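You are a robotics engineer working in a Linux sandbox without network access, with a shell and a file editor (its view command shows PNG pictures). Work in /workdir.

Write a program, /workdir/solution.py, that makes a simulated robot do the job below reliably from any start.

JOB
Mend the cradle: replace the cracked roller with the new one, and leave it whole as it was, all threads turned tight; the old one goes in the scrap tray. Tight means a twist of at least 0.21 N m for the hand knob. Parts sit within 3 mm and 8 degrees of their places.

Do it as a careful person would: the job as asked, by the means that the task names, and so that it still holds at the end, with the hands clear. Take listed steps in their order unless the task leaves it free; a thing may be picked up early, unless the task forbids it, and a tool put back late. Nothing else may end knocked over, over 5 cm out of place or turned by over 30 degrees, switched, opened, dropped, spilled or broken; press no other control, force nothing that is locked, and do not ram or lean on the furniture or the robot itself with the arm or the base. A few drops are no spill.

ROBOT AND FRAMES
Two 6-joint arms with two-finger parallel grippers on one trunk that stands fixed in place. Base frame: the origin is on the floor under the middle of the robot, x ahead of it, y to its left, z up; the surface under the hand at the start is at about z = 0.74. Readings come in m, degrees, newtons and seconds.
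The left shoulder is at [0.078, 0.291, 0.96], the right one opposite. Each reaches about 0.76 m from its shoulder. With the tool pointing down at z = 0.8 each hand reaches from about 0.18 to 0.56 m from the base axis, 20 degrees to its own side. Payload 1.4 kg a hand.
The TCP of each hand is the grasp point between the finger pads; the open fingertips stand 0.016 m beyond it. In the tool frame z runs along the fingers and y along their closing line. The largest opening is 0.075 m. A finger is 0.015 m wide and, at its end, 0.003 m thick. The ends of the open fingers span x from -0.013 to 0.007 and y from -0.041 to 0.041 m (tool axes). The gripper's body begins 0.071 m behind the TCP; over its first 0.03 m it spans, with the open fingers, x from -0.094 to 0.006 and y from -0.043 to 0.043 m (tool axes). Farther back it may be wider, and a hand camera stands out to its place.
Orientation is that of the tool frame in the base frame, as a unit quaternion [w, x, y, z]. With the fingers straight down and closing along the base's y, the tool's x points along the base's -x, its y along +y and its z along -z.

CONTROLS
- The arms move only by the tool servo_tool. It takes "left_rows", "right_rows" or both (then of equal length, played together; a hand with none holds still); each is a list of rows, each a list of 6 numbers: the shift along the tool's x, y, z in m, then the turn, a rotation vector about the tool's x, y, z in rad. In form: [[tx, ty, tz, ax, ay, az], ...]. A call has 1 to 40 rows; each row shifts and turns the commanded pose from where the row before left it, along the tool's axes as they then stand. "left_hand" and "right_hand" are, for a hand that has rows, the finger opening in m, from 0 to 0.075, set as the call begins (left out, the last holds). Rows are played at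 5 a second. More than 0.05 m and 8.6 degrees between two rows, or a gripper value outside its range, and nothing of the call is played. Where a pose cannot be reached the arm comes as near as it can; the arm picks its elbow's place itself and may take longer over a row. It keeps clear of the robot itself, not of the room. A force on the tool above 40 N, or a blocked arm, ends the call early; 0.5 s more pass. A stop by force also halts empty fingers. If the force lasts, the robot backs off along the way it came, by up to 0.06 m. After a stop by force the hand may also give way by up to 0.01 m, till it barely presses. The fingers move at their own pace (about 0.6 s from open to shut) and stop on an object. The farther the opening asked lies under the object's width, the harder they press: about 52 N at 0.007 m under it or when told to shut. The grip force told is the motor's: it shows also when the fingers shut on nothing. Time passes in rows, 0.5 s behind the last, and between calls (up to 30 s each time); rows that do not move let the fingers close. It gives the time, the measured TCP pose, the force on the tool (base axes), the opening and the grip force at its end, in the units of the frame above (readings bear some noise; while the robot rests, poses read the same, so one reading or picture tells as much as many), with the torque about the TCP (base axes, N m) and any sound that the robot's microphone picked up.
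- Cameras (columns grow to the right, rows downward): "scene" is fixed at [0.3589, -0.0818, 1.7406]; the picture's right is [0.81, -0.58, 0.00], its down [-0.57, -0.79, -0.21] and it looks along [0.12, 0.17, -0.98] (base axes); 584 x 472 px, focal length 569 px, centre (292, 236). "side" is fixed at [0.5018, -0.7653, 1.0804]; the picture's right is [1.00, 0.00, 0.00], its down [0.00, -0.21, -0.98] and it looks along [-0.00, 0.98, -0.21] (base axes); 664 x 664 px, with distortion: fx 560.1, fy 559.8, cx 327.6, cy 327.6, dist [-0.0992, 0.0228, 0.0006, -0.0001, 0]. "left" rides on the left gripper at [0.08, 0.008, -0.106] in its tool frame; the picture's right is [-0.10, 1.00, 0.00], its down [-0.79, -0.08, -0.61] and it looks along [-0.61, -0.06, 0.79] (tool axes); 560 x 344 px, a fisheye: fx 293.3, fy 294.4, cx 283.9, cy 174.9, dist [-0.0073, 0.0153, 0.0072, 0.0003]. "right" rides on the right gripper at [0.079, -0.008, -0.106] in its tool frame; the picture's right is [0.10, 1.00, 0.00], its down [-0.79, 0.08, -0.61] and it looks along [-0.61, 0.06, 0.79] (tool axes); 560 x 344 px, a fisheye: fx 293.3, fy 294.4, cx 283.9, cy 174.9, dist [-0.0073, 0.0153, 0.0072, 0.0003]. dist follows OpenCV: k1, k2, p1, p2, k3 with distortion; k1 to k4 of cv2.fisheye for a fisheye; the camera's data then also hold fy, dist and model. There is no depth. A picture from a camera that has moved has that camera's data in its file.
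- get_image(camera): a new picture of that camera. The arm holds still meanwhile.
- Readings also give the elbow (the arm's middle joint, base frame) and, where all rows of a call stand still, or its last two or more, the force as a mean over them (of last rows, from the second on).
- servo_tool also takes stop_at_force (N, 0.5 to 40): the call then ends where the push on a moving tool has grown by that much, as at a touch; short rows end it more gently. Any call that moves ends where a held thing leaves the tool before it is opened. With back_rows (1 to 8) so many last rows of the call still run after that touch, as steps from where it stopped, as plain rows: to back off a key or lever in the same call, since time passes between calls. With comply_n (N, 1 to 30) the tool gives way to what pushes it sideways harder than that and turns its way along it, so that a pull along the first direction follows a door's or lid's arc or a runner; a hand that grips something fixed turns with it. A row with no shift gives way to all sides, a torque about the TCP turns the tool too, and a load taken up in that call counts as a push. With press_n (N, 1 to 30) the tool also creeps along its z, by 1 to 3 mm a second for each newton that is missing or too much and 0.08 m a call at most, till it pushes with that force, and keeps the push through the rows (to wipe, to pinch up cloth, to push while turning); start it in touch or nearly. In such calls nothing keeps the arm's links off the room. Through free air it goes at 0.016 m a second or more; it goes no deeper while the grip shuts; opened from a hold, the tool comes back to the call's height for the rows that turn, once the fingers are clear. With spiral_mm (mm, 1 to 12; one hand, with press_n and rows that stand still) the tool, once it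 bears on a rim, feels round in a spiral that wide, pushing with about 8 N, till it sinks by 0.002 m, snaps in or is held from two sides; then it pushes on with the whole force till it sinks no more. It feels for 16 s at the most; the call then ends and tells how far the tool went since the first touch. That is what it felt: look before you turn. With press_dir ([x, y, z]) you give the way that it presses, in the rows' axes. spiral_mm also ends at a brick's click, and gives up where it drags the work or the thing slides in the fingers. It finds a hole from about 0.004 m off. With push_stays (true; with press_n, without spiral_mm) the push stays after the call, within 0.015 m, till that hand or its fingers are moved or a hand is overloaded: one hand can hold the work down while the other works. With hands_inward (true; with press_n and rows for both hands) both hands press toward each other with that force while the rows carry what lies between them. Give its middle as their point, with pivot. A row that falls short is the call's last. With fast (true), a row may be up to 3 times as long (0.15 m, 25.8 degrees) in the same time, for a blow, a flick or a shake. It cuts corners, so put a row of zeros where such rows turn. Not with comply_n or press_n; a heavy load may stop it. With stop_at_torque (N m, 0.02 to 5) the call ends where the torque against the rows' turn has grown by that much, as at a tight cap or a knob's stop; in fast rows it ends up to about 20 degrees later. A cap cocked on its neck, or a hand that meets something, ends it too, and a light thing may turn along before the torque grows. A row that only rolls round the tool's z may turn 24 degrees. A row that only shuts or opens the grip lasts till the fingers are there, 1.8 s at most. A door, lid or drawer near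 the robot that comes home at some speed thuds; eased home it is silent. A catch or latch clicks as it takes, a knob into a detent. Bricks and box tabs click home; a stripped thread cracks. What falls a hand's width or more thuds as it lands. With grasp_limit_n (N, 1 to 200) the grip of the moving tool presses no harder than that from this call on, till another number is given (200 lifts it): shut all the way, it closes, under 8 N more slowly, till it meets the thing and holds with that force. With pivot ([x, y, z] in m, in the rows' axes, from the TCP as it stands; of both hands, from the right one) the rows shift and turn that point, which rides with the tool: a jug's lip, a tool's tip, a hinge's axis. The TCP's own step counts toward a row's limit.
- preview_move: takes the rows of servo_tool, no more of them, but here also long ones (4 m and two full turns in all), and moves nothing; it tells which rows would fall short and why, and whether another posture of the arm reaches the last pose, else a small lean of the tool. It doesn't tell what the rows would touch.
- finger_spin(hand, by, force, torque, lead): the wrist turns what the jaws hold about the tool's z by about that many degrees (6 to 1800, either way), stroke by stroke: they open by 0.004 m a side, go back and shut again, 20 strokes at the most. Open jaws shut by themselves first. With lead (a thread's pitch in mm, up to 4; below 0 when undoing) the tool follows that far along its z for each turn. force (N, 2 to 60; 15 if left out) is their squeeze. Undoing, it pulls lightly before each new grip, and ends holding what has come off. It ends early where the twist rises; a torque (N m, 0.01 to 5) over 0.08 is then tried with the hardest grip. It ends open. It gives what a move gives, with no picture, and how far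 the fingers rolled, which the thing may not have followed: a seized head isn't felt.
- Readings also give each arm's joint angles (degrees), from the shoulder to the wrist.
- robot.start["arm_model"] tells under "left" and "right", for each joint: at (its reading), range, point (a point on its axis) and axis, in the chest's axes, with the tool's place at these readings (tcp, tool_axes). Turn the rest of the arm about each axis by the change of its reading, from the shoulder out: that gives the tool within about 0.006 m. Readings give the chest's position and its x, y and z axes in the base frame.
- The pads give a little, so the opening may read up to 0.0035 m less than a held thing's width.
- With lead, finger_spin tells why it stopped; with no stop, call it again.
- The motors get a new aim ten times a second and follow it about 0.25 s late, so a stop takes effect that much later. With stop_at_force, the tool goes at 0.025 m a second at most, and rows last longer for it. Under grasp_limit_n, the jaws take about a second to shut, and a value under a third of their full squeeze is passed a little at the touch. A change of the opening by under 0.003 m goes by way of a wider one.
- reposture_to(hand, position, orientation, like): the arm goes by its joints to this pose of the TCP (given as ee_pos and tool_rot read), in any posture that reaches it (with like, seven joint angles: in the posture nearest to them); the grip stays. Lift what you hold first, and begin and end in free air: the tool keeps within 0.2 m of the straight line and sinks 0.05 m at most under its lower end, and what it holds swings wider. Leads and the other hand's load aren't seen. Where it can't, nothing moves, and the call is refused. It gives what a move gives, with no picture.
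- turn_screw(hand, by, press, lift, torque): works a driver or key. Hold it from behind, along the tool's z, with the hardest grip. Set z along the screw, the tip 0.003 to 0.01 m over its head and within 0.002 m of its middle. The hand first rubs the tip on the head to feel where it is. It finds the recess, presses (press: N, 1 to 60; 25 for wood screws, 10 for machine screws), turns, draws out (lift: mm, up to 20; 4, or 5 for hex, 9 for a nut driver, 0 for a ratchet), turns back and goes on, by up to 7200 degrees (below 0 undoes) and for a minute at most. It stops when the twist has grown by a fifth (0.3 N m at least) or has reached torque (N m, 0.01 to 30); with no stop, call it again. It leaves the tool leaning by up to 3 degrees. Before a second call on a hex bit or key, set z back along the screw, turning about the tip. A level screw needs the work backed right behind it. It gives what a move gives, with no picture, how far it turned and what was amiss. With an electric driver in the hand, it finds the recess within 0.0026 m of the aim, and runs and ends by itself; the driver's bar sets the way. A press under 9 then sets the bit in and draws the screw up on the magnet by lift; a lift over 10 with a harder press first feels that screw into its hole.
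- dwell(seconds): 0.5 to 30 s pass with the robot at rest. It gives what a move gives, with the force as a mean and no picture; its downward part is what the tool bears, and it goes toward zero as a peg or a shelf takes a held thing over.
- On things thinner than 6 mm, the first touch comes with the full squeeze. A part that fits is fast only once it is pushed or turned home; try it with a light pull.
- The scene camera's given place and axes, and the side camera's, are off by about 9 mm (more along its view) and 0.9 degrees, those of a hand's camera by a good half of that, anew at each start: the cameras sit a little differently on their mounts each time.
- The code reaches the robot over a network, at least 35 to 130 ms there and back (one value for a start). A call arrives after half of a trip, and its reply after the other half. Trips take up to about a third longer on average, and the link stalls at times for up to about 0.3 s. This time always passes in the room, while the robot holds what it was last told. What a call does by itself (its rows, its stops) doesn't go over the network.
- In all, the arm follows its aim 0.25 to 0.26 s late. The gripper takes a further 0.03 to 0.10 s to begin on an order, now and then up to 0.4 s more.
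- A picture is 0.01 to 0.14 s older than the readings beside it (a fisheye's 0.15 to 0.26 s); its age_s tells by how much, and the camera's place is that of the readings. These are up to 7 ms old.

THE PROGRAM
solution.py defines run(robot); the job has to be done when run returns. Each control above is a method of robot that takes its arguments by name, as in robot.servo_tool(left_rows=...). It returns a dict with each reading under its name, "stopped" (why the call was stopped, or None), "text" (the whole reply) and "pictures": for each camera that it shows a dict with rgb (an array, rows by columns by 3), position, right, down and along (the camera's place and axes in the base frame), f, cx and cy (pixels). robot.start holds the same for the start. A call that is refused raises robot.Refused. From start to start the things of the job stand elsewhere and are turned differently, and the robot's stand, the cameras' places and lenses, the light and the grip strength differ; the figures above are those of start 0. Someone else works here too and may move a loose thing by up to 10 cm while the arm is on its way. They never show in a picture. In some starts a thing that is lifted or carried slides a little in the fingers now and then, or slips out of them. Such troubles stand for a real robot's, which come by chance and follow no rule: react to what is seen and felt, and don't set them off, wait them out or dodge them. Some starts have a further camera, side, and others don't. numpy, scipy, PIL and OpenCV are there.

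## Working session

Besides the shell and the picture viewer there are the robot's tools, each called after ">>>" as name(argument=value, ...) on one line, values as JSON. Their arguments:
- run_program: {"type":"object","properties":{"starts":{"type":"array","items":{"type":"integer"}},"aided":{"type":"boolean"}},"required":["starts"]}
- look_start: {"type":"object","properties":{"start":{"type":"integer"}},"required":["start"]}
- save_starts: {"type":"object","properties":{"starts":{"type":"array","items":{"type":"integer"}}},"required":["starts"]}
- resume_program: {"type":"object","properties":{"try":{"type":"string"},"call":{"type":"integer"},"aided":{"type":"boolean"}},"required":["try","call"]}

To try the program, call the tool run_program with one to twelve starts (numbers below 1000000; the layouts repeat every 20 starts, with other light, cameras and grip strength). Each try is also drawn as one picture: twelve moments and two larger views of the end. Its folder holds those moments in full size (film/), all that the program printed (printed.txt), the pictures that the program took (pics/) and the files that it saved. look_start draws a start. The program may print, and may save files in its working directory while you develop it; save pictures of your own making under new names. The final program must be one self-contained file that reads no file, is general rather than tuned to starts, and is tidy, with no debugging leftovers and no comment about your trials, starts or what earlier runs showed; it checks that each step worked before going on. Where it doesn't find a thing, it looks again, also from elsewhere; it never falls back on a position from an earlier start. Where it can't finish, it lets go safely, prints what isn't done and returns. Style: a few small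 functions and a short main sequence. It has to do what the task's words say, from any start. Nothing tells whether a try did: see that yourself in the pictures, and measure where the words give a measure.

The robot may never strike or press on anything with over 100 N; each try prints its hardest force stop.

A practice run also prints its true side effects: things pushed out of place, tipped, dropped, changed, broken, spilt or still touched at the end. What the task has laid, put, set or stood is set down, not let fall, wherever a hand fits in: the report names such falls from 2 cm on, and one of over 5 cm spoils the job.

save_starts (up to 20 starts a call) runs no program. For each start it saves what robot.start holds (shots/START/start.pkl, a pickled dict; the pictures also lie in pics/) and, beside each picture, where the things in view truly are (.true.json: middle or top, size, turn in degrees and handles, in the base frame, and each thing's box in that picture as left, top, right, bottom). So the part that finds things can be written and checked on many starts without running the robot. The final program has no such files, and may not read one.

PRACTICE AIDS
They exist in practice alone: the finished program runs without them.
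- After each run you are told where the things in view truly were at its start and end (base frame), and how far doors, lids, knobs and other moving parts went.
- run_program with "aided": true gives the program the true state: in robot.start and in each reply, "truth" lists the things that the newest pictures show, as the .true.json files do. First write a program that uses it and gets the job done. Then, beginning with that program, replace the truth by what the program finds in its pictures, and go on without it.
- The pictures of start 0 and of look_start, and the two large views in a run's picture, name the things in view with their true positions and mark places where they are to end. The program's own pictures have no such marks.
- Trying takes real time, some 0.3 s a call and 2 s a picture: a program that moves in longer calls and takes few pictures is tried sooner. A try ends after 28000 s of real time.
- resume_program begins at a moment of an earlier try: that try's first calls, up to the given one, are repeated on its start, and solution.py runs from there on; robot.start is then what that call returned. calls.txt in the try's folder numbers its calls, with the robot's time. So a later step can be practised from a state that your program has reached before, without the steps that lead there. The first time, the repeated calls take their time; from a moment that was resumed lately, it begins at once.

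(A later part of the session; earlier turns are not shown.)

```bash
cd /workdir/dev && cat arm.py shapes.py
```

```text
# ------------------------------------------------------------------ moving a soft arm

BACKLASH = np.radians([0.22, 0.11, 0.06, 0.14, 0.15, 0.08])  # how far a moving joint trails its own reading
OPEN = 0.075


class Trouble(Exception):
    """A step did not go as it should."""


class Arm:
    """An arm whose joints trail their command and read a few degrees off. `told` is the arm as it reads and
    `true` the arm as its camera shows it to be; `aim` is the commanded posture and `q` the one that is read."""

    def __init__(self, robot, side):
        self.robot, self.side = robot, side
        self.told, self.true = Chain(robot.start, side), Chain(robot.start, side)
        self.read(robot.start)
        self.aim, self.offset, self.unladen = self.q, np.zeros(6), np.zeros(6)
        self.opening, self.parked = OPEN, False
        self.mount = inverse(View(robot.start["pictures"][side]).pose) @ self.reading

    def read(self, reply):
        w, x, y, z = reply[self.side + "_tool_rot"]
        self.reading = pose(reply[self.side + "_ee_pos"], Rotation.from_quat([x, y, z, w]).as_rotvec())
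        q = np.radians(reply[self.side + "_joint angles"])[JOINTS]
        self.q = q + self.told.step(self.reading, q, damping=0.25)
        self.width, self.twist = reply[self.side + "_gripper_width"], reply[self.side + "_wrist_torque"][2]

    @property
    def lead(self):
        """How far each joint's command has to be ahead to move it; the shoulder's grows with its load."""
        reach = np.linalg.norm((apply(self.reading, [-0.04, 0, -0.13]) - self.told.points[0])[:2])
        return np.radians([0.4, 0.4 + 2.9 * reach, 1.1, 1.3, 1.05, 1.0])

    @property
    def slack(self):
        return np.clip(self.aim - self.offset - self.q, -self.lead, self.lead)

    @property
    def posture(self):
        return self.q - BACKLASH * self.slack / self.lead

    @property
    def pose(self):
        return self.true.forward(self.posture)

    def rows(self, before, after, pace):
        """Tool steps from one posture to another, slow enough for the shoulder and the elbow not to swing."""
        for count in range(1 + int(abs(after - before)[:3].max() / np.radians(4.5)), 400):
            poses = self.told.forward(np.linspace(before, after, count + 1))
            steps = inverse(poses[:-1]) @ poses[1:]
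            rows = np.c_[steps[:, :3, 3], rotvec(steps)]
            if (np.linalg.norm(rows.reshape(-1, 2, 3), axis=2) < [0.04, np.radians(pace)]).all():
                return rows.round(7).tolist()

    def play(self, aims, opening=None, pace=8.0, **options):
        """Command these postures in turn, at up to pace degrees a row."""
        aims = np.clip(aims, *(self.told.limits + [[-0.055], [0.055]]))
        rows = [row for before, aim in zip([self.aim, *aims], aims) for row in self.rows(before, aim, pace)]
        if opening is not None:
            self.opening = options[self.side + "_hand"] = opening
        if pace > 8.5:
            options["fast"] = True
        self.aim, self.parked = aims[-1], False
        for first in range(0, len(rows), 40):
            reply = self.robot.servo_tool(**{self.side + "_rows": rows[first:first + 40]}, **options)
            self.read(reply)
            if reply["stopped"] or "out of reach" in reply["text"]:
                self.hold()
                say("   short", np.degrees(aims[-1] - self.q))  #D
                if reply["stopped"] or abs(aims[-1] - self.q).max() > np.radians(8):
                    raise Trouble(f"the {self.side} arm {reply['stopped'] or 'fell short'}")
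                return

    def still(self):
        """Wait till the arm swings no more."""
        for _ in range(10):
            before = self.reading
            self.read(self.robot.dwell(seconds=0.5))
            if np.linalg.norm(self.reading - before) < 0.002:
                return

    def hold(self):
        """Command the posture that the arm is in, after a call that left the command somewhere else."""
        self.aim = np.clip(self.q + self.offset, *self.told.limits)
        T = self.told.forward(self.aim)
        self.read(self.robot.reposture_to(hand=self.side, position=T[:3, 3].tolist(),
                                          orientation=np.roll(Rotation.from_matrix(T[:3, :3]).as_quat(), 1).tolist(),
                                          like=np.degrees(np.insert(self.aim, 2, 0)).tolist()))

    def follow(self, postures, **options):
        """Go through these postures with each joint's command ahead by its friction."""
        lead, slack, aims = self.lead, self.slack, [self.aim] * ("opening" in options)
        for index, (before, after) in enumerate(zip([self.posture, *postures], postures)):
            slack = np.clip(slack + 30 * (after - before), -lead, lead)
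            aims += [posture + self.offset + slack * (1 + BACKLASH / lead) for posture in (before, after)[index > 0:]]
        self.play(aims, **options)

    def postures(self, poses, near=None):
        """The postures for a path of tool poses, each next to the one before."""
        return list(accumulate(poses, lambda q, T: self.true.solve(T, q, beyond=0.03)[0],
                               initial=self.q if near is None else near))[1:]

    def line(self, T, step=0.012):
        """The postures on a straight line to the tool pose T."""
        start = self.pose
        way, turn = T[:3, 3] - start[:3, 3], rotvec(inverse(start) @ T)
        count = int(max(np.linalg.norm(way) / step, np.linalg.norm(turn) / 0.1)) + 1
        return self.postures([shift(*way * s) @ start @ pose(turn=turn * s) for s in np.arange(1, count + 1) / count])

    def nudge(self, q, way, turns=(0, 0, 0)):
        """The change of the posture q that shifts the TCP a little way while joints 1, 3 and 6 turn as given."""
        rates, change = self.true.linearise(np.eye(4), q)[1][:, :3], np.zeros(6)
        change[[0, 2, 5]] = np.radians(turns)
        rest = rates[[1, 3, 4]]
        change[[1, 3, 4]] = np.linalg.solve(rest @ rest.T + 2e-4 * np.eye(3), rest @ (way - change @ rates))
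        return change

    def land(self, T, within=0.002, lever=0.02, tries=4):
        """Come down to the tool pose T in free air, till points a lever away from the TCP are near enough. The
        joints always come in the same way, so what friction then leaves over is the same each time, and is learnt."""
        via = self.line(shift(z=0.006) @ T)
        goal = self.postures([T], via[-1])[0]
        run_up, offsets, miss = self.nudge(goal, -0.006 * UP, (0.4, 0.4, 1.0)), (self.offset, self.unladen), np.inf
        for count in range(1, tries + 4):
            self.follow([*via[:-1], *(goal - run_up * rest for rest in (1, 1, 0.5, 0.15, 0, 0))])
            self.offset = np.clip(self.offset + 0.6 * self.true.step(T, self.posture, damping=0.02), -0.07, 0.07)
            if self.opening:
                self.unladen = self.offset
            via, before = [], miss
            miss = np.linalg.norm(self.true.linearise(T, self.posture)[0] * [1, 1, 0.5, lever / 2, lever / 2, lever])
            say("      land", err(self.pose, T), "q3 %.0f" % np.degrees(self.q[2]))  #D
            if miss < (within if count < tries else 0.007):
                return
            if before > 0.007 and miss > max(0.007, 0.8 * before):
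                break
        self.offset, self.unladen = offsets
        raise Trouble(f"something is in the way of the {self.side} hand")

    def settle(self, depth):
        """Go on down, by depth at most, till something bears the hand."""
        heights = [np.inf, self.pose[2, 3]]
        while len(heights) < 4 + depth / 0.005:
            step = self.nudge(self.q, -0.0025 * UP)
            self.play([self.aim + step, self.aim + 2 * step])
            heights.append(self.pose[2, 3])
            if heights[-3] - heights[-1] < 0.003:
                break
        say("      sink", -np.diff(heights[1:]) * 1000)  #D

    def sweep(self, length):
        """Slide what the fingers hold away from the shoulder, over what bears it, till it sinks in."""
        start, out = self.pose[:3, 3], yawed(self.true.azimuth(self.pose))[:3, 0]
        for _ in range(11):
            gone = self.pose[:3, 3] - start
            if gone @ out > length or gone[2] < -0.0025:
                break
            self.play([self.aim + self.nudge(self.q, 0.0015 * out - 0.0005 * UP)])
        say("      sweep", _, "%.1f of %.1f dz %.1f" % (gone @ out * 1000, length * 1000, gone[2] * 1000))  #D

    def feel_for_hole(self):
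        """Press straight down and feel round in a spiral till what the fingers hold sinks in."""
        self.read(self.robot.servo_tool(**{self.side + "_rows": [[0] * 6] * 3}, press_n=6, spiral_mm=4,
                                        press_dir=(-self.pose[2, :3]).tolist()))
        say("      spiral", REC.last["stopped"], [x for x in REC.last["text"].split("\n") if ":" not in x[:26] or "spiral" in x or "touch" in x])  #D
        self.hold()

    def rise(self, height, step=0.006):
        self.follow(self.line(shift(z=height) @ self.pose, step))

    def pull(self, least=0.0):
        """Whether what the fingers hold follows a light pull, from no lower than a height, and goes on following.
        If it does not, the pull is eased."""
        self.still()
        start = shift(z=max(least - self.pose[2, 3], 0)) @ self.pose
        for height, enough in ((0.008, 0.0025), (0.015, 0.008), (0.026, 0.016)):
            self.follow(self.line(shift(z=height) @ start, 0.004))
            self.still()
            say("   pull %.1f" % ((self.pose[2, 3] - start[2, 3]) * 1000))  #D
            if self.pose[2, 3] < start[2, 3] + enough:
                self.follow(self.line(start, 0.004))
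                return False
        return True

    def grip(self, opening):
        self.play([self.aim] * 2, opening)

    def release(self, opening):
        """Stop pushing on, or bearing, what the fingers hold, and open them."""
        slack, self.offset = self.slack, self.unladen
        self.play([self.q + self.offset + 0.5 * slack])
        self.grip(opening)

# ------------------------------------------------------------------ shapes
# A shape has a bounding box, tells which points it holds, and gives its outline as seen from an eye:
# points on it, with the outward direction square to the line of sight.

def rectangle(x, y):
    return np.array([[x, -y], [x, y], [-x, y], [-x, -y]])


def circle(radius, count=24):
    angle = np.arange(count) * 2 * np.pi / count
    return np.c_[np.cos(angle), np.sin(angle)] * np.reshape(radius, (-1, 1))


def along_edges(corners, spacing):
    """Evenly spread points on a polyline, and its direction at each."""
    points, tangents = [], []
    for a, b in zip(corners[:-1], corners[1:]):
        count = int(np.ceil(np.linalg.norm(b - a) / spacing))
        points.append(a + np.outer((np.arange(count) + 0.5) / count, b - a))
        tangents.append(np.tile(unit(b - a), (count, 1)))
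    return np.vstack(points), np.vstack(tangents)


def outward(points, tangents, away, eye):
    normal = unit(np.cross(tangents, points - eye))
    return normal * np.sign((normal * away).sum(1, keepdims=True))


class Prism:
    """An upright prism. Its rim runs anticlockwise, that of a hole in it clockwise."""

    def __init__(self, rims, low, high, spacing=0.003, top_only=False):
        flat = np.vstack(rims)
        self.box = np.array([[*flat.min(0), low], [*flat.max(0), high]])
        self.mask = np.zeros(np.ptp(flat, axis=0).__mul__(2000).astype(int)[::-1] + 2, np.uint8)
        cv2.fillPoly(self.mask, [np.round((rim - flat.min(0)) * 2000).astype(np.int32) for rim in rims], 1)
        edges = [along_edges(np.pad(np.vstack([rim, rim[:1]]), ((0, 0), (0, 1))), spacing) for rim in rims]
        self.points, self.tangents = (np.vstack(x) for x in zip(*edges))
        self.top_only = top_only

    def holds(self, points):
        i = np.round((points[..., :2] - self.box[0, :2]) * 2000).astype(int)
        return self.mask[i[..., 1].clip(0, self.mask.shape[0] - 1), i[..., 0].clip(0, self.mask.shape[1] - 1)] > 0

    def outline(self, eye):
        side = np.cross(self.tangents, UP)
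        facing = ((eye - self.points) * side).sum(1) > 0
        found = []
        for z, cap in ((self.box[1, 2], 1), (self.box[0, 2], -1)):
            on_rim = facing != (cap * (eye[2] - z) > 0)
            if self.top_only:
                on_rim = np.full(len(side), cap > 0)
            points = self.points[on_rim] + z * UP
            away = side[on_rim] + (0 if self.top_only else cap * UP)
            found.append((points, outward(points, self.tangents[on_rim], away, eye)))
        return tuple(np.vstack(x) for x in zip(*found))


class Spool:
    """A roller's waisted body, about the y axis."""
    half, end, waist = 0.0578, 0.0235, 0.0137
    box = np.array([[-end, -half, -end], [end, half, end]])

    def radius(self, y):
        u = (y / self.half) ** 2
        return self.waist + (self.end - self.waist) * u + u * (1 - u) * (0.0076 + 0.0026 * u)

    def slope(self, y):
        return (self.radius(y + 1e-5) - self.radius(y - 1e-5)) / 2e-5

    def holds(self, points):
        return np.hypot(points[..., 0], points[..., 2]) < self.radius(points[..., 1])

    def outline(self, eye):
        y = np.tile(np.linspace(-0.96, 0.96, 30) * self.half, 2)
        graze = (self.radius(y) + self.slope(y) * (eye[1] - y)) / np.hypot(eye[0], eye[2])
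        angle = np.arctan2(eye[2], eye[0]) + np.repeat([1, -1], 30) * np.arccos(graze.clip(-1, 1))
        flank = np.c_[self.radius(y) * np.cos(angle), y, self.radius(y) * np.sin(angle)]
        found = [(flank[abs(graze) < 1], unit(np.c_[np.cos(angle), -self.slope(y), np.sin(angle)])[abs(graze) < 1])]
        spokes = np.insert(circle(1, 40), 1, 0, axis=1)
        for cap in (-1, 1):
            rim = spokes * self.end + [0, cap * self.half, 0]
            side = spokes - [0, self.slope(cap * self.half), 0]
            on_rim = (((eye - rim) * side).sum(1) > 0) != (cap * eye[1] > self.half)
            normals = outward(rim, np.cross(spokes, [0, 1, 0]), side + [0, 2 * cap, 0], eye)
            found.append((rim[on_rim], normals[on_rim]))
        return tuple(np.vstack(x) for x in zip(*found))


class Finger:
    """The finger on the tool's +y (side 1) or -y side (-1); its pad lies in the plane y = 0."""
    EDGE = np.array([[-38.2, 0, -30], [-22.7, 0, -5], [-6.2, 0, 16], [5.5, 0, 16], [5.5, 2.75, 16],
                     [8.2, 5.96, -14.3], [9.3, 15.3, -40]]) / 1000

    def __init__(self, side):
        self.side = side
        self.box = np.sort([[-0.09, -0.002 * side, -0.07], [0.011, 0.034 * side, 0.018]], axis=0)

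    def holds(self, points):
        x, y, z = np.moveaxis(points, -1, 0)
        return (x > 0.72 * z - 0.022) & (y * self.side < np.interp(z, [-0.06, -0.014, 0.016], [0.028, 0.008, 0.005]))

    def outline(self, eye):
        points, tangents = along_edges(self.EDGE * [1, self.side, 1], 0.0025)
        return points, unit(np.cross(tangents, points - eye)) * self.side


def hides(shape, points, eye):
    """Which of the points the shape hides from the eye."""
    ray = eye - points
    ray = np.where(abs(ray) < 1e-9, 1e-9, ray)
    walls = (shape.box[:, None] - points) / ray
    enter, leave = walls.min(0).max(1).clip(0, None), walls.max(0).min(1).clip(None, 1)
    hidden = enter < leave
    steps = enter[hidden, None] + np.outer((leave - enter)[hidden], np.linspace(0.02, 0.98, 24))
    hidden[hidden] = shape.holds(points[hidden, None] + steps[..., None] * ray[hidden, None]).any(1)
    return hidden
```

```bash
cd /workdir/dev && cat fitting.py things.py
```

```text
# ------------------------------------------------------------------ pictures and outline fitting

@dataclass
class Part:
    """A shape at its place in a model. paint names the channel in which it stands out (None: it only hides
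    others); play is how far it may lie from that place (m, m, m, degrees, degrees, degrees). A part that is
    not solid hides nothing."""
    shape: object
    at: np.ndarray
    paint: str = None
    play: tuple = (0, 0, 0, 0, 0, 0)
    solid: bool = True


def placed(T, parts, **changes):
    return [replace(part, at=T @ part.at, **changes) for part in parts]


class View:
    """A picture: its lens, the camera's pose, white-balanced channels and the parts that stand in the way."""

    def __init__(self, picture):
        self.pose, self.hiding = shift(*picture["position"]), []
        self.pose[:3, :3] = Rotation.from_matrix(np.c_[picture["right"], picture["down"], picture["along"]]).as_matrix()
        self.focal = np.array([picture["f"], picture.get("fy", picture["f"])])
        self.centre = np.array([picture["cx"], picture["cy"]])
        self.fisheye = np.r_[picture["dist"][::-1], 1] if picture.get("model") == "fisheye" else None
        self.rgb = cv2.GaussianBlur(picture["rgb"].astype(np.float32), (0, 0), 0.8)
        value = self.rgb.max(2)
        pale = (value >= np.percentile(value, 55)) & (np.ptp(self.rgb, axis=2) < 0.25 * value)
        self.rgb /= np.median(self.rgb[pale], axis=0) if pale.sum() > 1000 else np.percentile(value, 80)
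        r, g, b = np.moveaxis(self.rgb, -1, 0)
        self.channels = {"dark": -self.rgb.max(2), "light": self.rgb.min(2), "any": self.rgb.mean(2),
                         "green": 2 * g - r - b, "brown": 2 * np.minimum(r - g, g - b), "red": 2 * r - g - b}

    def mask(self, paint):
        """Which pixels have this paint; "any" stands for those on an edge."""
        r, g, b = np.moveaxis(self.rgb / (self.rgb.max(2, keepdims=True) + 0.05), -1, 0)
        if paint == "any":
            slopes = np.gradient(np.log(cv2.GaussianBlur(self.rgb, (0, 0), 0.8) + 0.1), axis=(0, 1))
            return np.hypot(*slopes).max(2) > 0.016
        reddish = g - b < 0.35 * (r - g)
        return {"green": g - np.maximum(r, b) > 0.15, "red": (r - g > 0.18) & reddish,
                "brown": (r - b > 0.17) & (r - g > 0.09) & ~reddish, "dark": self.rgb.max(2) < 0.5}[paint]

    def pixels(self, points):
        """Pixel of each point of the camera's frame."""
        off = np.linalg.norm(points[..., :2], axis=-1, keepdims=True) + 1e-12
        angle = np.arctan2(off, points[..., 2:]).clip(0, 1.45)
        spread = np.tan(angle) if self.fisheye is None else angle * np.polyval(self.fisheye, angle ** 2)
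        return points[..., :2] / off * spread * self.focal + self.centre

    def sample(self, image, points):
        """The image's values at a 2D array of points of the camera's frame; NaN outside the picture."""
        uv = self.pixels(points).astype(np.float32)
        return cv2.remap(image, uv, None, cv2.INTER_LINEAR, borderValue=(np.nan,) * 4)

    def edges(self, paint, points, normals, reach):
        """How many pixels outward of each outline point an edge lies, and how much it counts (0 to 1)."""
        steps = np.arange(-reach - 1.5, reach + 1.6, 0.5)
        pixel = np.linalg.norm(points, axis=1) / self.focal[0]
        profile = self.sample(self.channels[paint], points[:, None] + normals[:, None] * np.outer(pixel, steps)[..., None])
        drop = np.nan_to_num(profile[:, :-2] - profile[:, 2:])
        drop = 3 * abs(drop) if paint == "any" else drop
        best = np.argmax((drop * np.exp(-0.5 * (steps[1:-1] / reach) ** 2))[:, 1:-1], axis=1) + 1
        a, b, c = (drop[np.arange(len(points)), best + i] for i in (-1, 0, 1))
        fine = np.clip(0.5 * (a - c) / np.minimum(a - 2 * b + c, -1e-6), -1, 1)
        return steps[best + 1] + 0.5 * fine, np.clip((b - 0.015) / 0.06, 0, 1)


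def visible_outline(view, part, others):
    """The outline points of a part (camera frame) that are in the picture and hidden by nothing."""
    points, normals = part.shape.outline(inverse(part.at)[:3, 3])
    points, normals = apply(part.at, points), normals @ part.at[:3, :3].T
    uv = view.pixels(points)
    seen = (uv > 4).all(1) & (uv < np.array(view.rgb.shape[1::-1]) - 5).all(1)
    points, normals = points[seen], normals[seen]
    seen = np.ones(len(points), bool)
    for other in others:
        back = inverse(other.at)
        for side in () if not other.solid else (1,) if other is part else (1, -1):
            probe = points + side * 0.0012 * normals - 0.003 * unit(points)
            seen &= ~hides(other.shape, apply(back, probe), back[:3, 3])
    return points[seen], normals[seen]


def coarse_turn(view, parts, hiding, span):
    """The turn of the camera, up to span pixels, that best lays the parts' outlines on their colours."""
    grid = np.mgrid[-span:span + 1:3, -span:span + 1:3].reshape(2, -1).T
    score = -0.002 * np.linalg.norm(grid, axis=1)
    for part in parts:
        if part.paint not in (None, "any"):
            points, normals = visible_outline(view, part, parts + hiding)
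            across = normals * np.linalg.norm(points, axis=1, keepdims=True) * 3 / view.focal[0]
            if len(points):
                inner, outer = (cv2.remap(view.channels[part.paint], (view.pixels(points + s * across) + grid[:, None])
                                          .astype(np.float32), None, cv2.INTER_LINEAR, borderValue=np.nan) for s in (-1, 1))
                score += np.nan_to_num(inner - outer).clip(-0.25, 0.25).sum(1)
    du, dv = grid[np.argmax(score)] / view.focal
    return pose(turn=(-dv, du, 0))


def twist_rows(T, points, normals):
    """How the outline moves outward for a small shift and turn along the axes of T."""
    return np.c_[normals @ T[:3, :3], np.cross(points - T[:3, 3], normals) @ T[:3, :3]]


def as_radians(play):
    return np.r_[play[:3], np.radians(play[3:])]


@dataclass
class Fit:
    pose: np.ndarray    # of the model
    parts: list         # with their places in the model as found
    match: list         # for each part, the share of its visible outline that lies on an edge
    seen: list          # for each part, the number of visible outline points

    def share(self):
        return np.dot(self.match, self.seen) / max(sum(self.seen), 40)


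def fit(view, expected, parts, doubt, span=0, reaches=(10, 7, 5, 3, 2, 2)):
    """Lay a model's outline on the picture's edges, about as far as doubt from its expected pose."""
    start, hiding = inverse(view.pose) @ expected, placed(inverse(view.pose), view.hiding)
    scale = np.concatenate([as_radians(doubt)] + [as_radians(part.play) for part in parts])
    x = np.zeros(len(scale))
    if span:
        moved = inverse(start) @ coarse_turn(view, placed(start, parts), hiding, span) @ start
        x[:6] = np.r_[moved[:3, 3], rotvec(moved)] / np.where(scale[:6] > 0, scale[:6], np.inf)

    def posed():
        twists = (x * scale).reshape(-1, 2, 3)
        return start @ pose(*twists[0]), [replace(p, at=p.at @ pose(*t)) for p, t in zip(parts, twists[1:])]

    for reach in reaches:
        T, now = posed()
        in_camera = placed(T, now)
        rows, gaps, weights, match, seen = [np.zeros((0, len(x)))], [[]], [[]], [0.0] * len(parts), [0] * len(parts)
        for i, part in enumerate(in_camera):
            points, normals = visible_outline(view, part, in_camera + hiding) if part.paint else ((), ())
            if len(points):
                gap, weight = view.edges(part.paint, points, normals, reach)
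                row = np.zeros((len(points), len(x)))
                row[:, :6] = twist_rows(T, points, normals)
                row[:, 6 * i + 6:6 * i + 12] = twist_rows(part.at, points, normals)
                rows.append(row * scale * view.focal[0] / np.linalg.norm(points, axis=1, keepdims=True))
                gaps.append(gap)
                weights.append(weight)
                match[i], seen[i] = np.mean((abs(gap) < 1.3) & (weight > 0.15)), len(points)
        rows, gaps, weights = np.vstack(rows), np.concatenate(gaps), np.concatenate(weights)
        step = np.zeros(len(x))
        for width in (reach, reach / 2, reach / 3, reach / 4):
            w = weights / (1 + ((gaps - rows @ step) / width) ** 2) ** 2 / (0.5 * reach) ** 2
            step = np.linalg.solve(rows.T * w @ rows + np.eye(len(x)), rows.T * w @ gaps - x)
        x += step
    T, now = posed()
    return Fit(view.pose @ T, now, match, seen)


# ------------------------------------------------------------------ the things

TABLE = 0.74
AXLE, RIM, DECK, STUD = 0.0425, 0.052, 0.058, 0.071    # heights in the cradle: rollers, body, frame, studs
SLOTS, STUDS, TABS = (-0.056, 0.0, 0.056), (-0.102, 0.102), (-0.074, 0.074)
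PITCH, THREAD = 0.00125, 0.007                          # of the studs; the length that a knob runs on
ROLLS = (0, -15, 15, -30, 30, -42, 42, -54, 54)        # of the hand about a roller's axis
SPOOL, FINGERS = Spool(), (Finger(1), Finger(-1))
PALM = Prism([rectangle(0.06, 0.06) - [0.052, 0]], -0.2, -0.06)
LOBES = Prism([circle(0.0144 + 0.0014 * np.cos(np.arange(36) * np.pi / 3), 36)], 0.0053, 0.0158, spacing=0.0015)
HUB = Prism([circle(0.0078, 24)], 0, 0.0053)
PLATE = Prism([rectangle(0.114, 0.08), rectangle(0.0858, 0.0613)[::-1]], 0, 0.006, top_only=True)
WINDOW = Prism([rectangle(0.0858, 0.0613)[::-1]], 0, 0.006, top_only=True)
TAB = Prism([rectangle(0.018, 0.012)], -0.004, 0.004)
WALLS = Prism([rectangle(0.112, 0.0798), rectangle(0.092, 0.0605)[::-1]], 0, RIM, top_only=True)
PIN = Prism([circle(0.004, 8)], RIM, STUD)
TRAY = Prism([rectangle(0.055, 0.095)], 0.012, 0.035)
CARD = Prism([rectangle(0.24, 0.15) + [0, 0.15]], -0.15, 0)
SLAB = Prism([rectangle(0.16, 0.42)], -0.06, 0, spacing=0.01)
BODY = [Part(Prism([rectangle(0.165, 0.425)], 0.785, 0.9), np.eye(4))] + [     # what the robot keeps its hands out of
    Part(Prism([rectangle(0.065, 0.065)], 0.9, 1.0), shift(0.078, y)) for y in (-0.291, 0.291)]


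@dataclass(eq=False)
class Thing:
    """A thing, and its pose `at` in the frame of its holder: the cradle, an arm or (None) the room."""
    name: str
    parts: list
    height: float               # of its origin, when it lies on the table
    doubt: tuple                # how far from its expected pose a hand's camera may find it
    grasps: np.ndarray = None   # tool poses in its frame, and how awkward each is
    awkward: object = 0.0
    opening: float = OPEN       # of the fingers round it, and on it
    width: tuple = None
    turns: np.ndarray = None    # the turns that leave it the same
    feet: tuple = None          # the points that go into the cradle, and their heights over their seats
    heights: tuple = None       # when it is clear of the cradle, and just short of going in
    at: np.ndarray = None
    holder: object = None

    @property
    def on_table(self):
        return self.pose[2, 3] < TABLE + self.height + 0.012

    @property
    def pose(self):
        return self.at if self.holder is None else self.holder.pose @ self.at

    def pass_to(self, holder):
        self.at, self.holder = self.pose if holder is None else inverse(holder.pose) @ self.pose, holder


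def fingers(width, paint=None):
    return [Part(finger, shift(y=finger.side * width / 2), paint, solid=not paint) for finger in FINGERS]


def pinch(height, towards, tilt):
    """The tool pose whose pads meet at this height over the origin."""
    return shift(z=height) @ pointing(towards, tilt) @ shift(0.001, 0, -0.008)


def knob_grasps(headings, tilts):
    return np.array([pinch(0.0135, towards, tilt) for tilt in tilts for towards in headings])


def rolled(degrees):
    return pose(turn=(0, np.radians(degrees), 0))


def roller(name, paint):
    ways = np.array(list(product(ROLLS, (0, -0.012, 0.012, -0.025, 0.025), (-90, 90), (0, -18, -9, 15, 25, 35, 44, 49, 54))))
    grasps = [shift(y=y) @ rolled(roll) @ pinch(0.003 if abs(roll) > 30 else -0.002, towards, tilt)
              for roll, y, towards, tilt in ways]
    turns = [yawed(end) @ rolled(roll) for end in (0, 180) for roll in range(-90, 91, 6)]
    return Thing(name, [Part(SPOOL, np.eye(4), paint, (0.0003, 0.001, 0, 0, 0, 0.2))], SPOOL.end,
                 (0.012, 0.012, 0.006, 6, 0, 6), np.array(grasps), (ways[:, 0] / 40) ** 2 + (ways[:, 1] / 0.02) ** 2,
                 0.046, (0.022, 0.043), np.array(turns), ((0, -0.07, 0), (0, 0.07, 0)), (0.04, 0.019))


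def keeper_frame():
    grasps = [shift(y=y) @ pinch(0.0225, towards, tilt) for y in TABS for towards in (0, 180) for tilt in range(0, 41, 8)]
    parts = [Part(PLATE, np.eye(4), "any")] + [Part(TAB, pose((0, y, 0.018), (np.pi / 2, 0, 0)), "any") for y in TABS]
    return Thing("keeper frame", parts, 0, (0.006, 0.006, 0.002, 0.5, 0.5, 3), np.array(grasps), 0, 0.022,
                 (0.004, 0.011), np.eye(4)[None], [(x, 0, 0) for x in STUDS], (0.029, 0.025))


def hand_knob():
    parts = [Part(LOBES, np.eye(4), "dark", (0, 0, 0, 0, 0, 20)), Part(HUB, np.eye(4), "dark")]
    return Thing("hand knob", parts, 0, (0.01, 0.01, 0.001, 0, 0, 0), knob_grasps(range(0, 360, 15), range(0, 46, 5)),
                 0, 0.058, (0.024, 0.034), np.array([yawed(angle) for angle in range(0, 360, 10)]),
                 ((0.01, 0, 0), (-0.01, 0, 0)), (0.021, 0.018))


def scrap_tray():
    grasps = [shift(y=y) @ pinch(0.027, towards, tilt) for y in (-0.091, 0.091) for towards in (0, 180) for tilt in (0, 15)]
    return Thing("scrap tray", [Part(TRAY, np.eye(4), "red")], 0, (0.015, 0.015, 0.002, 0.5, 0.5, 6), np.array(grasps), 0, 0.035)


def hand_hull(width):
    """Points on the edges of the hand, its camera and the wrist, in the tool's frame."""
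    lines = [[(0.01, 0, -0.11), (0.098, 0, -0.118), (0.098, 0, -0.095), (0.07, 0, -0.095)]]
    for side in (1, -1):
        inner, outer = side * width / 2, side * max(width / 2 + 0.032, 0.055)
        lines += [[(-0.065, inner, -0.056), (-0.007, inner, 0.016), (0.006, inner + side * 0.003, 0.016),
                   (0.008, inner + side * 0.006, -0.014), (0.01, inner + side * 0.032, -0.056), (0.01, outer, -0.1),
                   (0.035, side * 0.035, -0.12), (0.035, side * 0.035, -0.25)],
                  [(0.01, outer, -0.056), (-0.094, outer, -0.056), (-0.094, 0, -0.056), (-0.094, outer, -0.1),
                   (-0.06, side * 0.04, -0.25)],
                  [(0.098, side * 0.02, -0.095), (0.07, side * 0.02, -0.095)]]
    return np.vstack([p for line in lines for p in (line, along_edges(np.array(line), 0.025)[0])])


def distance(parts, points):
    """How far each set of points stays from the boxes of the parts."""
    gap = np.full(points.shape[:-2], np.inf)
    for part in parts:
        local = apply(inverse(part.at), points)
        gap = np.minimum(gap, np.maximum(part.shape.box[0] - local, local - part.shape.box[1]).max(-1).min(-1))
    return gap


def corners(parts):
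    """Points along the underside of these parts."""
    rims = [(part, np.array(list(product(*part.shape.box.T)))[[0, 2, 6, 4, 0]]) for part in parts]
    return np.vstack([apply(part.at, points) for part, rim in rims for points in (rim, along_edges(rim, 0.03)[0])])
```

```bash
cd /workdir/dev && cat top.py eye.py bench.py plans.py
```

```text
# ------------------------------------------------------------------ the table from above

CELL, CORNER = 0.004, np.array([0.0, -1.0])
GRID = np.dstack([*(np.mgrid[:260, :450] * CELL + CORNER[:, None, None]), np.zeros((260, 450))])


def cells(points):
    index = np.round((points[..., :2] - CORNER) / CELL).astype(int).clip(0, np.array(GRID.shape[:2]) - 1)
    return index[..., 0], index[..., 1]


def from_above(view, image, z):
    """An image of the view laid on the grid at the height z; NaN outside the picture and where it is hidden."""
    laid = view.sample(image.astype(np.float32), apply(inverse(view.pose), GRID + z * UP))
    for part in view.hiding:
        seen, back = ~np.isnan(laid), inverse(part.at)
        hidden = hides(part.shape, apply(back, GRID[seen] + z * UP), (back @ view.pose)[:3, 3])
        laid[seen] = np.where(hidden, np.nan, laid[seen])
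    return laid


def grown(mask, radius):
    return ndimage.distance_transform_edt(~mask) * CELL <= radius if mask.any() else mask


def around(T, radius):
    return np.linalg.norm((GRID - T[:3, 3])[..., :2], axis=2) < radius


def under(parts, points=GRID):
    """Which of the points lie under the boxes of upright parts."""
    local = [(apply(inverse(part.at), points)[..., :2], part.shape.box[:, :2]) for part in parts]
    return sum((((xy >= box[0]) & (xy <= box[1])).all(-1) for xy, box in local), np.zeros(points.shape[:-1], bool))


def template(parts, paint, patch):
    """The cells that parts fill with this paint, counted against those next to them. "any" is their edge."""
    inside = np.any([under([part], patch) & part.shape.holds(apply(inverse(part.at), patch) * [1, 1, 0])
                     for part in parts if part.paint == paint], axis=0)
    if paint == "any":
        inside = grown(inside, CELL) & grown(~inside, CELL)
    fringe = grown(inside, 0.012) & ~inside
    return inside / inside.sum() - fringe / fringe.sum()


def search(maps, parts, headings, allowed):
    """For each heading, the allowed place where parts best match the maps of their paints: (score, pose), best first."""
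    reach = int(np.hypot(*corners(parts)[:, :2].T).max() / CELL) + 5
    patch, found = np.dstack([*np.mgrid[-reach:reach + 1, -reach:reach + 1] * CELL, np.zeros((2 * reach + 1,) * 2)]), []
    for angle in headings:
        score = allowed * np.mean([cv2.filter2D(image, -1, template(placed(yawed(angle), parts), paint, patch))
                                   for paint, image in maps.items()], axis=0)
        index = np.unravel_index(np.argmax(score), score.shape)
        found.append((score[index], shift(*GRID[index] + TABLE * UP) @ yawed(angle)))
    return sorted(found, key=lambda match: -match[0])


def spot(view, parts, headings, allowed=True, unknown=True):
    """Search a picture for a model that stands on the table, by its colours if it has any."""
    marks = [part for part in parts if part.paint in ("green", "brown", "red")] or parts[:1]
    z = TABLE + marks[0].at[2, 3] + marks[0].shape.box[:, 2].mean()
    maps = {paint: np.nan_to_num(from_above(view, view.mask(paint), z), nan=0.3) * unknown
            for paint in {part.paint for part in marks}}
    return search(maps, marks, headings, allowed)


def bare_table(view, footprints):
    """The cells of the plain surface round things that stand on the table, and a little way past the picture's edge."""
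    ring = grown(footprints, 0.06) & ~grown(footprints, 0.02)
    shade = view.sample(view.channels["light"], apply(inverse(view.pose), GRID + TABLE * UP))
    plain = (from_above(view, view.mask("any"), TABLE) < 0.5) & (shade > 0.55 * np.nanpercentile(shade[ring], 70))
    past, nearest = ndimage.distance_transform_edt(grown(np.isnan(shade), 0.008), return_indices=True)
    labels = ndimage.label(~grown(~plain[tuple(nearest)] | (past * CELL > 0.07), 0.012))[0]
    touching = np.bincount(labels[ring], minlength=labels.max() + 1) > 30
    return grown(touching[labels] & (labels > 0), 0.012)


def find_leaflet(view, bare, known):
    """The leaning leaflet as an obstacle: it begins where the bare table ends in front of its green pictures."""
    green = np.where(known, np.nan, from_above(view, view.mask("green"), TABLE + 0.072))
    pictures = ndimage.binary_opening(green > 0.5)
    if not pictures.any():
        return []
    covered = np.where(np.isnan(from_above(view, view.mask("green"), TABLE)) | known, 0.5, ~bare)
    parts = [Part(Prism([rectangle(0.21, 0.04)], 0, 1), shift(y=0.04), "print")] + [
        Part(Prism([rectangle(0.035, 0.03)], 0, 1), shift(x, 0.036), "green") for x in (0, 0.135)]
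    foot = search({"print": covered, "green": np.nan_to_num(green, nan=0.1)}, parts,
                  heading(GRID[pictures].mean(0)) + np.arange(-150, -29, 3), grown(pictures, 0.2))[0][1]
    return [Part(CARD, foot @ pose(turn=(np.radians(65), 0, 0)))]


# ------------------------------------------------------------------ the cameras

def picture(robot, camera):
    return robot.get_image(camera=camera)["pictures"][camera]


def hand_picture(arm):
    arm.still()
    return picture(arm.robot, arm.side)


def hand_view(arm, shot, tool):
    """The view of a hand's camera, with the tool at this pose."""
    view = View(shot)
    view.pose, view.hiding = tool @ inverse(arm.mount), placed(tool, fingers(arm.width) + [Part(PALM, np.eye(4))])
    return view


def find_mount(arm, shots):
    """The tool's pose in its camera's frame, from the fingers: they alone stay dark in all the pictures."""
    view = View({**shots[-1], "rgb": np.max([shot["rgb"] for shot in shots], axis=0)})
    doubt = (0.005, 0.005, 0.005, 0.35, 0.35, 0.35)
    return inverse(view.pose) @ fit(view, arm.reading, fingers(arm.width, "dark"), doubt, span=18).pose


def fit_joints(arm, sightings):
    """Set the joints' offsets and the arm's base so that each posture gives the tool pose that was seen in it;
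    returns the worst miss that is left."""
    postures, tools = (np.array(x) for x in zip(*sightings))
    scale = np.r_[[0.05] * 6, 0.02, 0.02, 0.005]

    def misses(x):
        arm.true.rest, arm.true.base = arm.told.rest + (x * scale)[:6], shift(*(x * scale)[6:])
        return arm.true.linearise(tools, postures)[0] / np.repeat([0.0007, 0.004], 3)

    best = optimize.least_squares(lambda x: np.r_[misses(x).ravel(), x], np.zeros(9), loss="soft_l1", f_scale=2)
    return abs(misses(best.x)).max()


def sight(view, expected, parts, doubt, span=0):
    """The best fit of a model; a lone knob's lobes are tried in three positions."""
    phases = (0, 20, 40) if parts[0].shape is LOBES else (0,)
    return max((fit(view, expected, [replace(part, at=part.at @ yawed(phase)) for part in parts], doubt, span)
                for phase in phases), key=Fit.share)


def check_grip(arm, thing):
    if not thing.width[0] < arm.width < thing.width[1]:
        raise Trouble(f"the fingers are not on the {thing.name}")


def track(view, arm, load):
    """Correct the pose of a thing in the fingers, where it may have slid or swivelled."""
    check_grip(arm, load)
    parts, doubt = placed(load.at, load.parts), (0.003, 0.0007, 0.003, 2, 4, 1)
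    found = sight(view, arm.pose, parts, doubt)
    if found.share() < 0.8:
        slides = [pose((x, 0, z), (0, np.radians(angle), 0)) for x, z, angle in product(
            (0, -0.008, 0.008), (0, 0.006), (0, -8, 8, -16, 16, -26, 26))]
        found = max([found] + [sight(view, arm.pose @ slide, parts, doubt) for slide in slides],
                    key=lambda other: other.share() + 0.08 * (other is found))
    say("   hand", load.name, "%.2f" % found.share(), sum(found.seen), err(inverse(arm.pose) @ found.pose, np.eye(4)))  #D
    shot(view, found)  #D
    load.at = inverse(arm.pose) @ found.pose @ load.at
    if found.share() < 0.4:
        raise Trouble(f"the {load.name} has slid in the fingers")

# ------------------------------------------------------------------ the bench: what lies where

class Bench:
    """The arms and the things. Poses are in the frame of the scene camera, to which the arms are calibrated."""

    def __init__(self, robot):
        self.robot = robot
        self.arms, self.hands = [Arm(robot, side) for side in ("left", "right")], []
        self.cradle = Thing("cradle", [Part(WALLS, np.eye(4), "any")] + [Part(PIN, shift(x)) for x in STUDS], 0,
                            (0.004, 0.004, 0.002, 0.5, 0.5, 1.5))
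        self.tray, self.old, self.new = scrap_tray(), roller("cracked roller", "brown"), roller("new roller", "green")
        self.sound = [roller("roller", "green") for _ in SLOTS[1:]]
        self.frame, self.knobs = keeper_frame(), [hand_knob() for _ in STUDS]
        self.things = [self.cradle, self.tray, self.old, self.new, *self.sound, self.frame, *self.knobs]
        self.assemble(0)
        self.trunk, self.leaflet = Part(SLAB, shift(z=0.85)), []
        self.bare, self.kept, self.tray_first = np.zeros(GRID.shape[:2], bool), False, None

    def assemble(self, slot):
        """Set each part's seat in the cradle, with the cracked roller in this slot."""
        rollers = self.sound[:slot] + [self.old] + self.sound[slot:]
        self.seats = {self.frame: shift(z=RIM), **{knob: shift(x, 0, DECK) for knob, x in zip(self.knobs, STUDS)},
                      **{thing: shift(x, 0, AXLE) for thing, x in zip(rollers, SLOTS)}}
        for thing, seat in self.seats.items():
            thing.at, thing.holder = seat, self.cradle
        self.seats[self.new] = self.seats[self.old]

    def seat(self, thing):
        return self.cradle.pose @ self.seats[thing]

    def fitted(self, thing):
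        """Note that a thing has gone into its seat or, a knob, onto the start of its thread."""
        thing.at, thing.holder = shift(z=THREAD * (thing in self.knobs)) @ self.seats[thing], self.cradle

    def held(self, holder):
        return [thing for thing in self.things if thing.holder is holder]

    def model(self, thing):
        """A thing's parts with those of all that it holds. Of the shut cradle's own edges only the window's are clear."""
        parts = thing.parts + [part for other in self.held(thing) for part in placed(other.at, other.parts)]
        if self.frame.holder is not thing:
            return parts
        return [replace(part, paint=None) if part.paint == "any" else part for part in parts] + [
            Part(WINDOW, self.frame.at, "light", (0.0005, 0.0005, 0, 0, 0, 0.3), solid=False)]

    def solids(self, but=()):
        """The parts of all that has been found and that no hand holds, where they are."""
        return [part for thing in self.held(None) if thing.at is not None for other in [thing, *self.held(thing)]
                if thing not in but and other not in but for part in placed(other.pose, other.parts)]

    def clearance(self, arm, q, points):
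        """How far points that ride with the tool stay from obstacles, in each posture. The robot goes by its
        readings when it keeps clear of itself."""
        return np.minimum(distance(self.solids() + self.leaflet + [self.trunk], apply(arm.true.forward(q), points)),
                          distance(BODY, apply(arm.told.forward(q), points)))

    def levels(self, thing, lost):
        """Where a lost thing may lie: its height, the cells for its middle, and the cells that show nothing else like it."""
        unknown = ~grown(under(self.solids(lost + [self.frame, self.tray])), 0.006)
        yield thing.height, unknown, unknown
        if thing.at is not None and thing in self.seats and self.cradle not in lost:
            alike = [part for part in self.solids(lost) if part.paint == thing.parts[0].paint != "any"]
            yield RIM + 0.005, under(placed(self.cradle.at, self.cradle.parts)), ~under(alike)

    def find(self, view, thing, radius, lost):
        """Search a picture for a lost thing, within a radius of where it was last."""
        near, headings, matches = True, np.arange(0, 180, 6), []
        if thing.at is not None:
            near, headings = around(thing.at, radius), heading(thing.at[:, 0]) + headings - 90
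        elif thing is self.cradle:
            self.assemble(max(range(3), key=lambda slot: self.assemble(slot) or spot(view, self.model(thing), headings)[0][0]))
        for height, allowed, unknown in self.levels(thing, lost):
            model = placed(shift(z=height), self.model(thing))
            for score, place in spot(view, model, headings[:1] if thing in self.knobs else headings, near & allowed, unknown)[:4]:
                if score > 0.15:
                    found = fit(view, place, model, (0.006, 0.006, 0, 0, 0, 4), reaches=(6, 4, 3, 2, 2))
                    matches.append((score + found.share(), found.pose @ shift(z=height)))
        score, place = max(matches, key=lambda match: match[0], default=(0, None))
        say("   find", thing.name, radius, "%.2f" % score, *([] if place is None else ["z %.0f" % (place[2, 3] * 1000 - 740), versus(self, thing, place)]))  #D
        if score > 0.95:
            thing.at = place
            lost.remove(thing)

    def survey(self):
        """Find all loose things: from above, with the arms out of the way, and what is hidden there from the hands."""
        for arm in self.arms:
            park(self, arm)
        view, lost = View(picture(self.robot, "scene")), self.held(None)
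        self.trunk.at = max((fit(view, shift(x, 0, 0.85), [Part(SLAB, np.eye(4), "dark")], (0.01, 0, 0, 0, 0, 1))
                             for x in (0, -0.015, 0.015)), key=lambda found: found.share() - 10 * abs(found.pose[0, 3])).pose
        view.hiding = self.leaflet + placed(shift(x=0.008), [self.trunk])
        for radius, thing in product((0.03, 0.4), self.held(None)):
            if thing in lost:
                self.find(view, thing, radius, lost)
        known, seeds = grown(under(self.solids(lost)), 0.025), under(self.solids(lost + self.things[2:]))
        if seeds.any():
            self.bare = bare_table(view, seeds) | self.bare & known
            self.leaflet = self.leaflet or find_leaflet(view, self.bare, known)
        while lost:
            seek(self, lost[0], lost)

    def look(self, arm, thing=None, span=15):
        """Correct, by the arm's camera, the pose of what its hand holds and that of a thing in view."""
        view = hand_view(arm, hand_picture(arm), arm.pose)
        hand = view.hiding
        for load in self.held(arm):
            view.hiding = hand + self.solids()
            track(view, arm, load)
            hand = hand + placed(load.pose, load.parts)
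        if thing:
            thing = thing.holder or thing
            view.hiding = hand + self.solids(but=[thing])
            found = sight(view, thing.at if thing.height else upright(thing.at, thing.at[2, 3]), self.model(thing), thing.doubt, span)
            say("   look", thing.name, "%.2f" % found.share(), sum(found.seen), err(found.pose, thing.at))  #D
            shot(view, found)  #D
            if found.share() < 0.45:
                raise Trouble(f"the {thing.name} is not where it was")
            thing.at = found.pose

# ------------------------------------------------------------------ planning

def strain(bench, arm, tools, opening):
    """How awkward each tool pose is; infinite where it is out of reach or the hand would hit something."""
    cost = np.full(tools.shape[:-2], np.inf)
    tilt = np.degrees(np.arccos(np.clip(-tools[..., 2, 2], -1, 1)))
    near = (tilt < 66) & (np.linalg.norm(tools[..., :3, 3] - 0.17 * tools[..., :3, 2] - arm.true.points[0], axis=-1) < 0.62)
    if near.any():
        q, ok = arm.true.solve(tools[near])
        near[near], hull = ok, hand_hull(opening)
        gap = np.minimum(bench.clearance(arm, q[ok], hull[np.linalg.norm(hull, axis=1) > 0.045]),
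                         apply(tools[near], hull)[..., 2].min(-1) - TABLE + 0.012)
        q = np.degrees(q[ok])
        margin = np.minimum(q - np.degrees(arm.true.limits[0]), np.degrees(arm.true.limits[1]) - q).min(-1)
        cost[near] = (tilt[near] / 30 + (np.maximum(0, 58 - q[:, 2]) / 16) ** 2 + (np.maximum(0, 12 - margin) / 6) ** 2
                      + (np.maximum(0, 0.02 - gap) / 0.01) ** 2 + np.where(gap < 0.003, np.inf, 0))
    return cost


def pick_costs(bench, thing, place, hands):
    """The strain of each of a thing's grasps at a place, for each of the hands."""
    return np.array([strain(bench, arm, place @ thing.grasps, thing.opening) + thing.awkward for arm in hands])


def put_costs(bench, thing, goals, hands):
    """The least strain with which each of a thing's grasps, in each of the hands, brings it to one of the goals."""
    alike = len(ROLLS) if thing.parts[0].shape is SPOOL else 1
    grasps = thing.turns[::2] @ thing.grasps[:len(thing.grasps) // alike, None]
    return np.tile([np.min([strain(bench, arm, goal @ grasps, thing.opening).min(1) for goal in goals], axis=0)
                    for arm in hands], alike)


def free_places(bench, thing):
    """Poses in which a thing would lie on the bare table with room around it, nearest to the cradle first."""
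    blocked = ~bench.bare | bench.kept & (thing is not bench.frame) | grown(under(bench.solids(but=[thing])), 0.01)
    for part in bench.leaflet:
        blocked |= grown(under([replace(part, at=upright(part.at, 0))]), 0.01)
    room = ndimage.distance_transform_edt(~blocked) * CELL
    centres = GRID[::5, ::5][room[::5, ::5] > thing.parts[0].shape.box[1, :2].min()] + (TABLE + thing.height) * UP
    centres = centres[np.argsort(np.linalg.norm(centres - bench.cradle.at[:3, 3], axis=1))[:500]]
    headings = {LOBES: [0], SPOOL: range(0, 180, 30), PLATE: range(0, 360, 15)}[thing.parts[0].shape]
    places = np.array([shift(*centre) for centre in centres]).reshape(-1, 1, 4, 4) @ [yawed(h) for h in headings]
    gaps = room[cells(apply(places, corners(thing.parts)))].min(-1)
    places, gaps = places[gaps > 0.004], gaps[gaps > 0.004]
    costs = (np.maximum(0, 0.035 - gaps) / 0.018) ** 2 + np.linalg.norm(places[:, :3, 3] - thing.pose[:3, 3], axis=1) / 0.2
    return places, costs


def best_of(costs, what):
    if not np.isfinite(costs).any():
        raise Trouble(f"no hand can {what}")
    say("   plan", what, "%.1f" % costs.min())  #D
    return np.unravel_index(np.argmin(costs), costs.shape)


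def plan_aside(bench, thing):
    """The hand and grasp that best take a thing to a free place, and that place."""
    picks, (places, costs) = pick_costs(bench, thing, thing.pose, bench.hands), free_places(bench, thing)
    ways = np.full((*picks.shape, len(places)), np.inf)
    for hand, grasp in zip(*np.unravel_index(np.argsort(picks, axis=None)[:48], picks.shape)):
        worth = picks[hand, grasp] + costs < ways.min(initial=np.inf)
        ways[hand, grasp, worth] = picks[hand, grasp] + costs[worth] + strain(
            bench, bench.hands[hand], places[worth] @ thing.grasps[grasp], thing.opening)
    hand, grasp, place = best_of(ways, f"put the {thing.name} aside")
    return bench.hands[hand], thing.grasps[grasp], places[place]


@dataclass
class Strokes:
    """How a hand turns a knob: tilted so, between two headings."""
    arm: Arm
    tilt: float
    low: float
    high: float

    @property
    def step(self):
        """Degrees a row: the more the hand is tilted, the farther the arm has to swing."""
        return np.interp(self.tilt, [0, 25, 45], [17, 8, 6])


def plan_strokes(bench, knob):
    axis, headings, tilts = shift(*bench.seat(knob)[:3, 3]), np.arange(-180, 181, 5), range(0, 46, 5)
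    tools = axis @ knob_grasps(headings, tilts).reshape(len(tilts), -1, 4, 4)
    costs, spans = np.array([strain(bench, arm, tools, knob.opening) for arm in bench.hands]), {180: 0, 120: 1, 60: 3.5}
    worst = [ndimage.maximum_filter1d(costs, span // 5 + 1, mode="constant", cval=np.inf) + extra for span, extra in spans.items()]
    span, hand, tilt, middle = best_of(np.array(worst), "turn the hand knob")
    half = list(spans)[span] / 2
    say("   strokes", bench.hands[hand].side, tilts[tilt], headings[middle] - half, headings[middle] + half)  #D
    return Strokes(bench.hands[hand], tilts[tilt], headings[middle] - half, headings[middle] + half)
```

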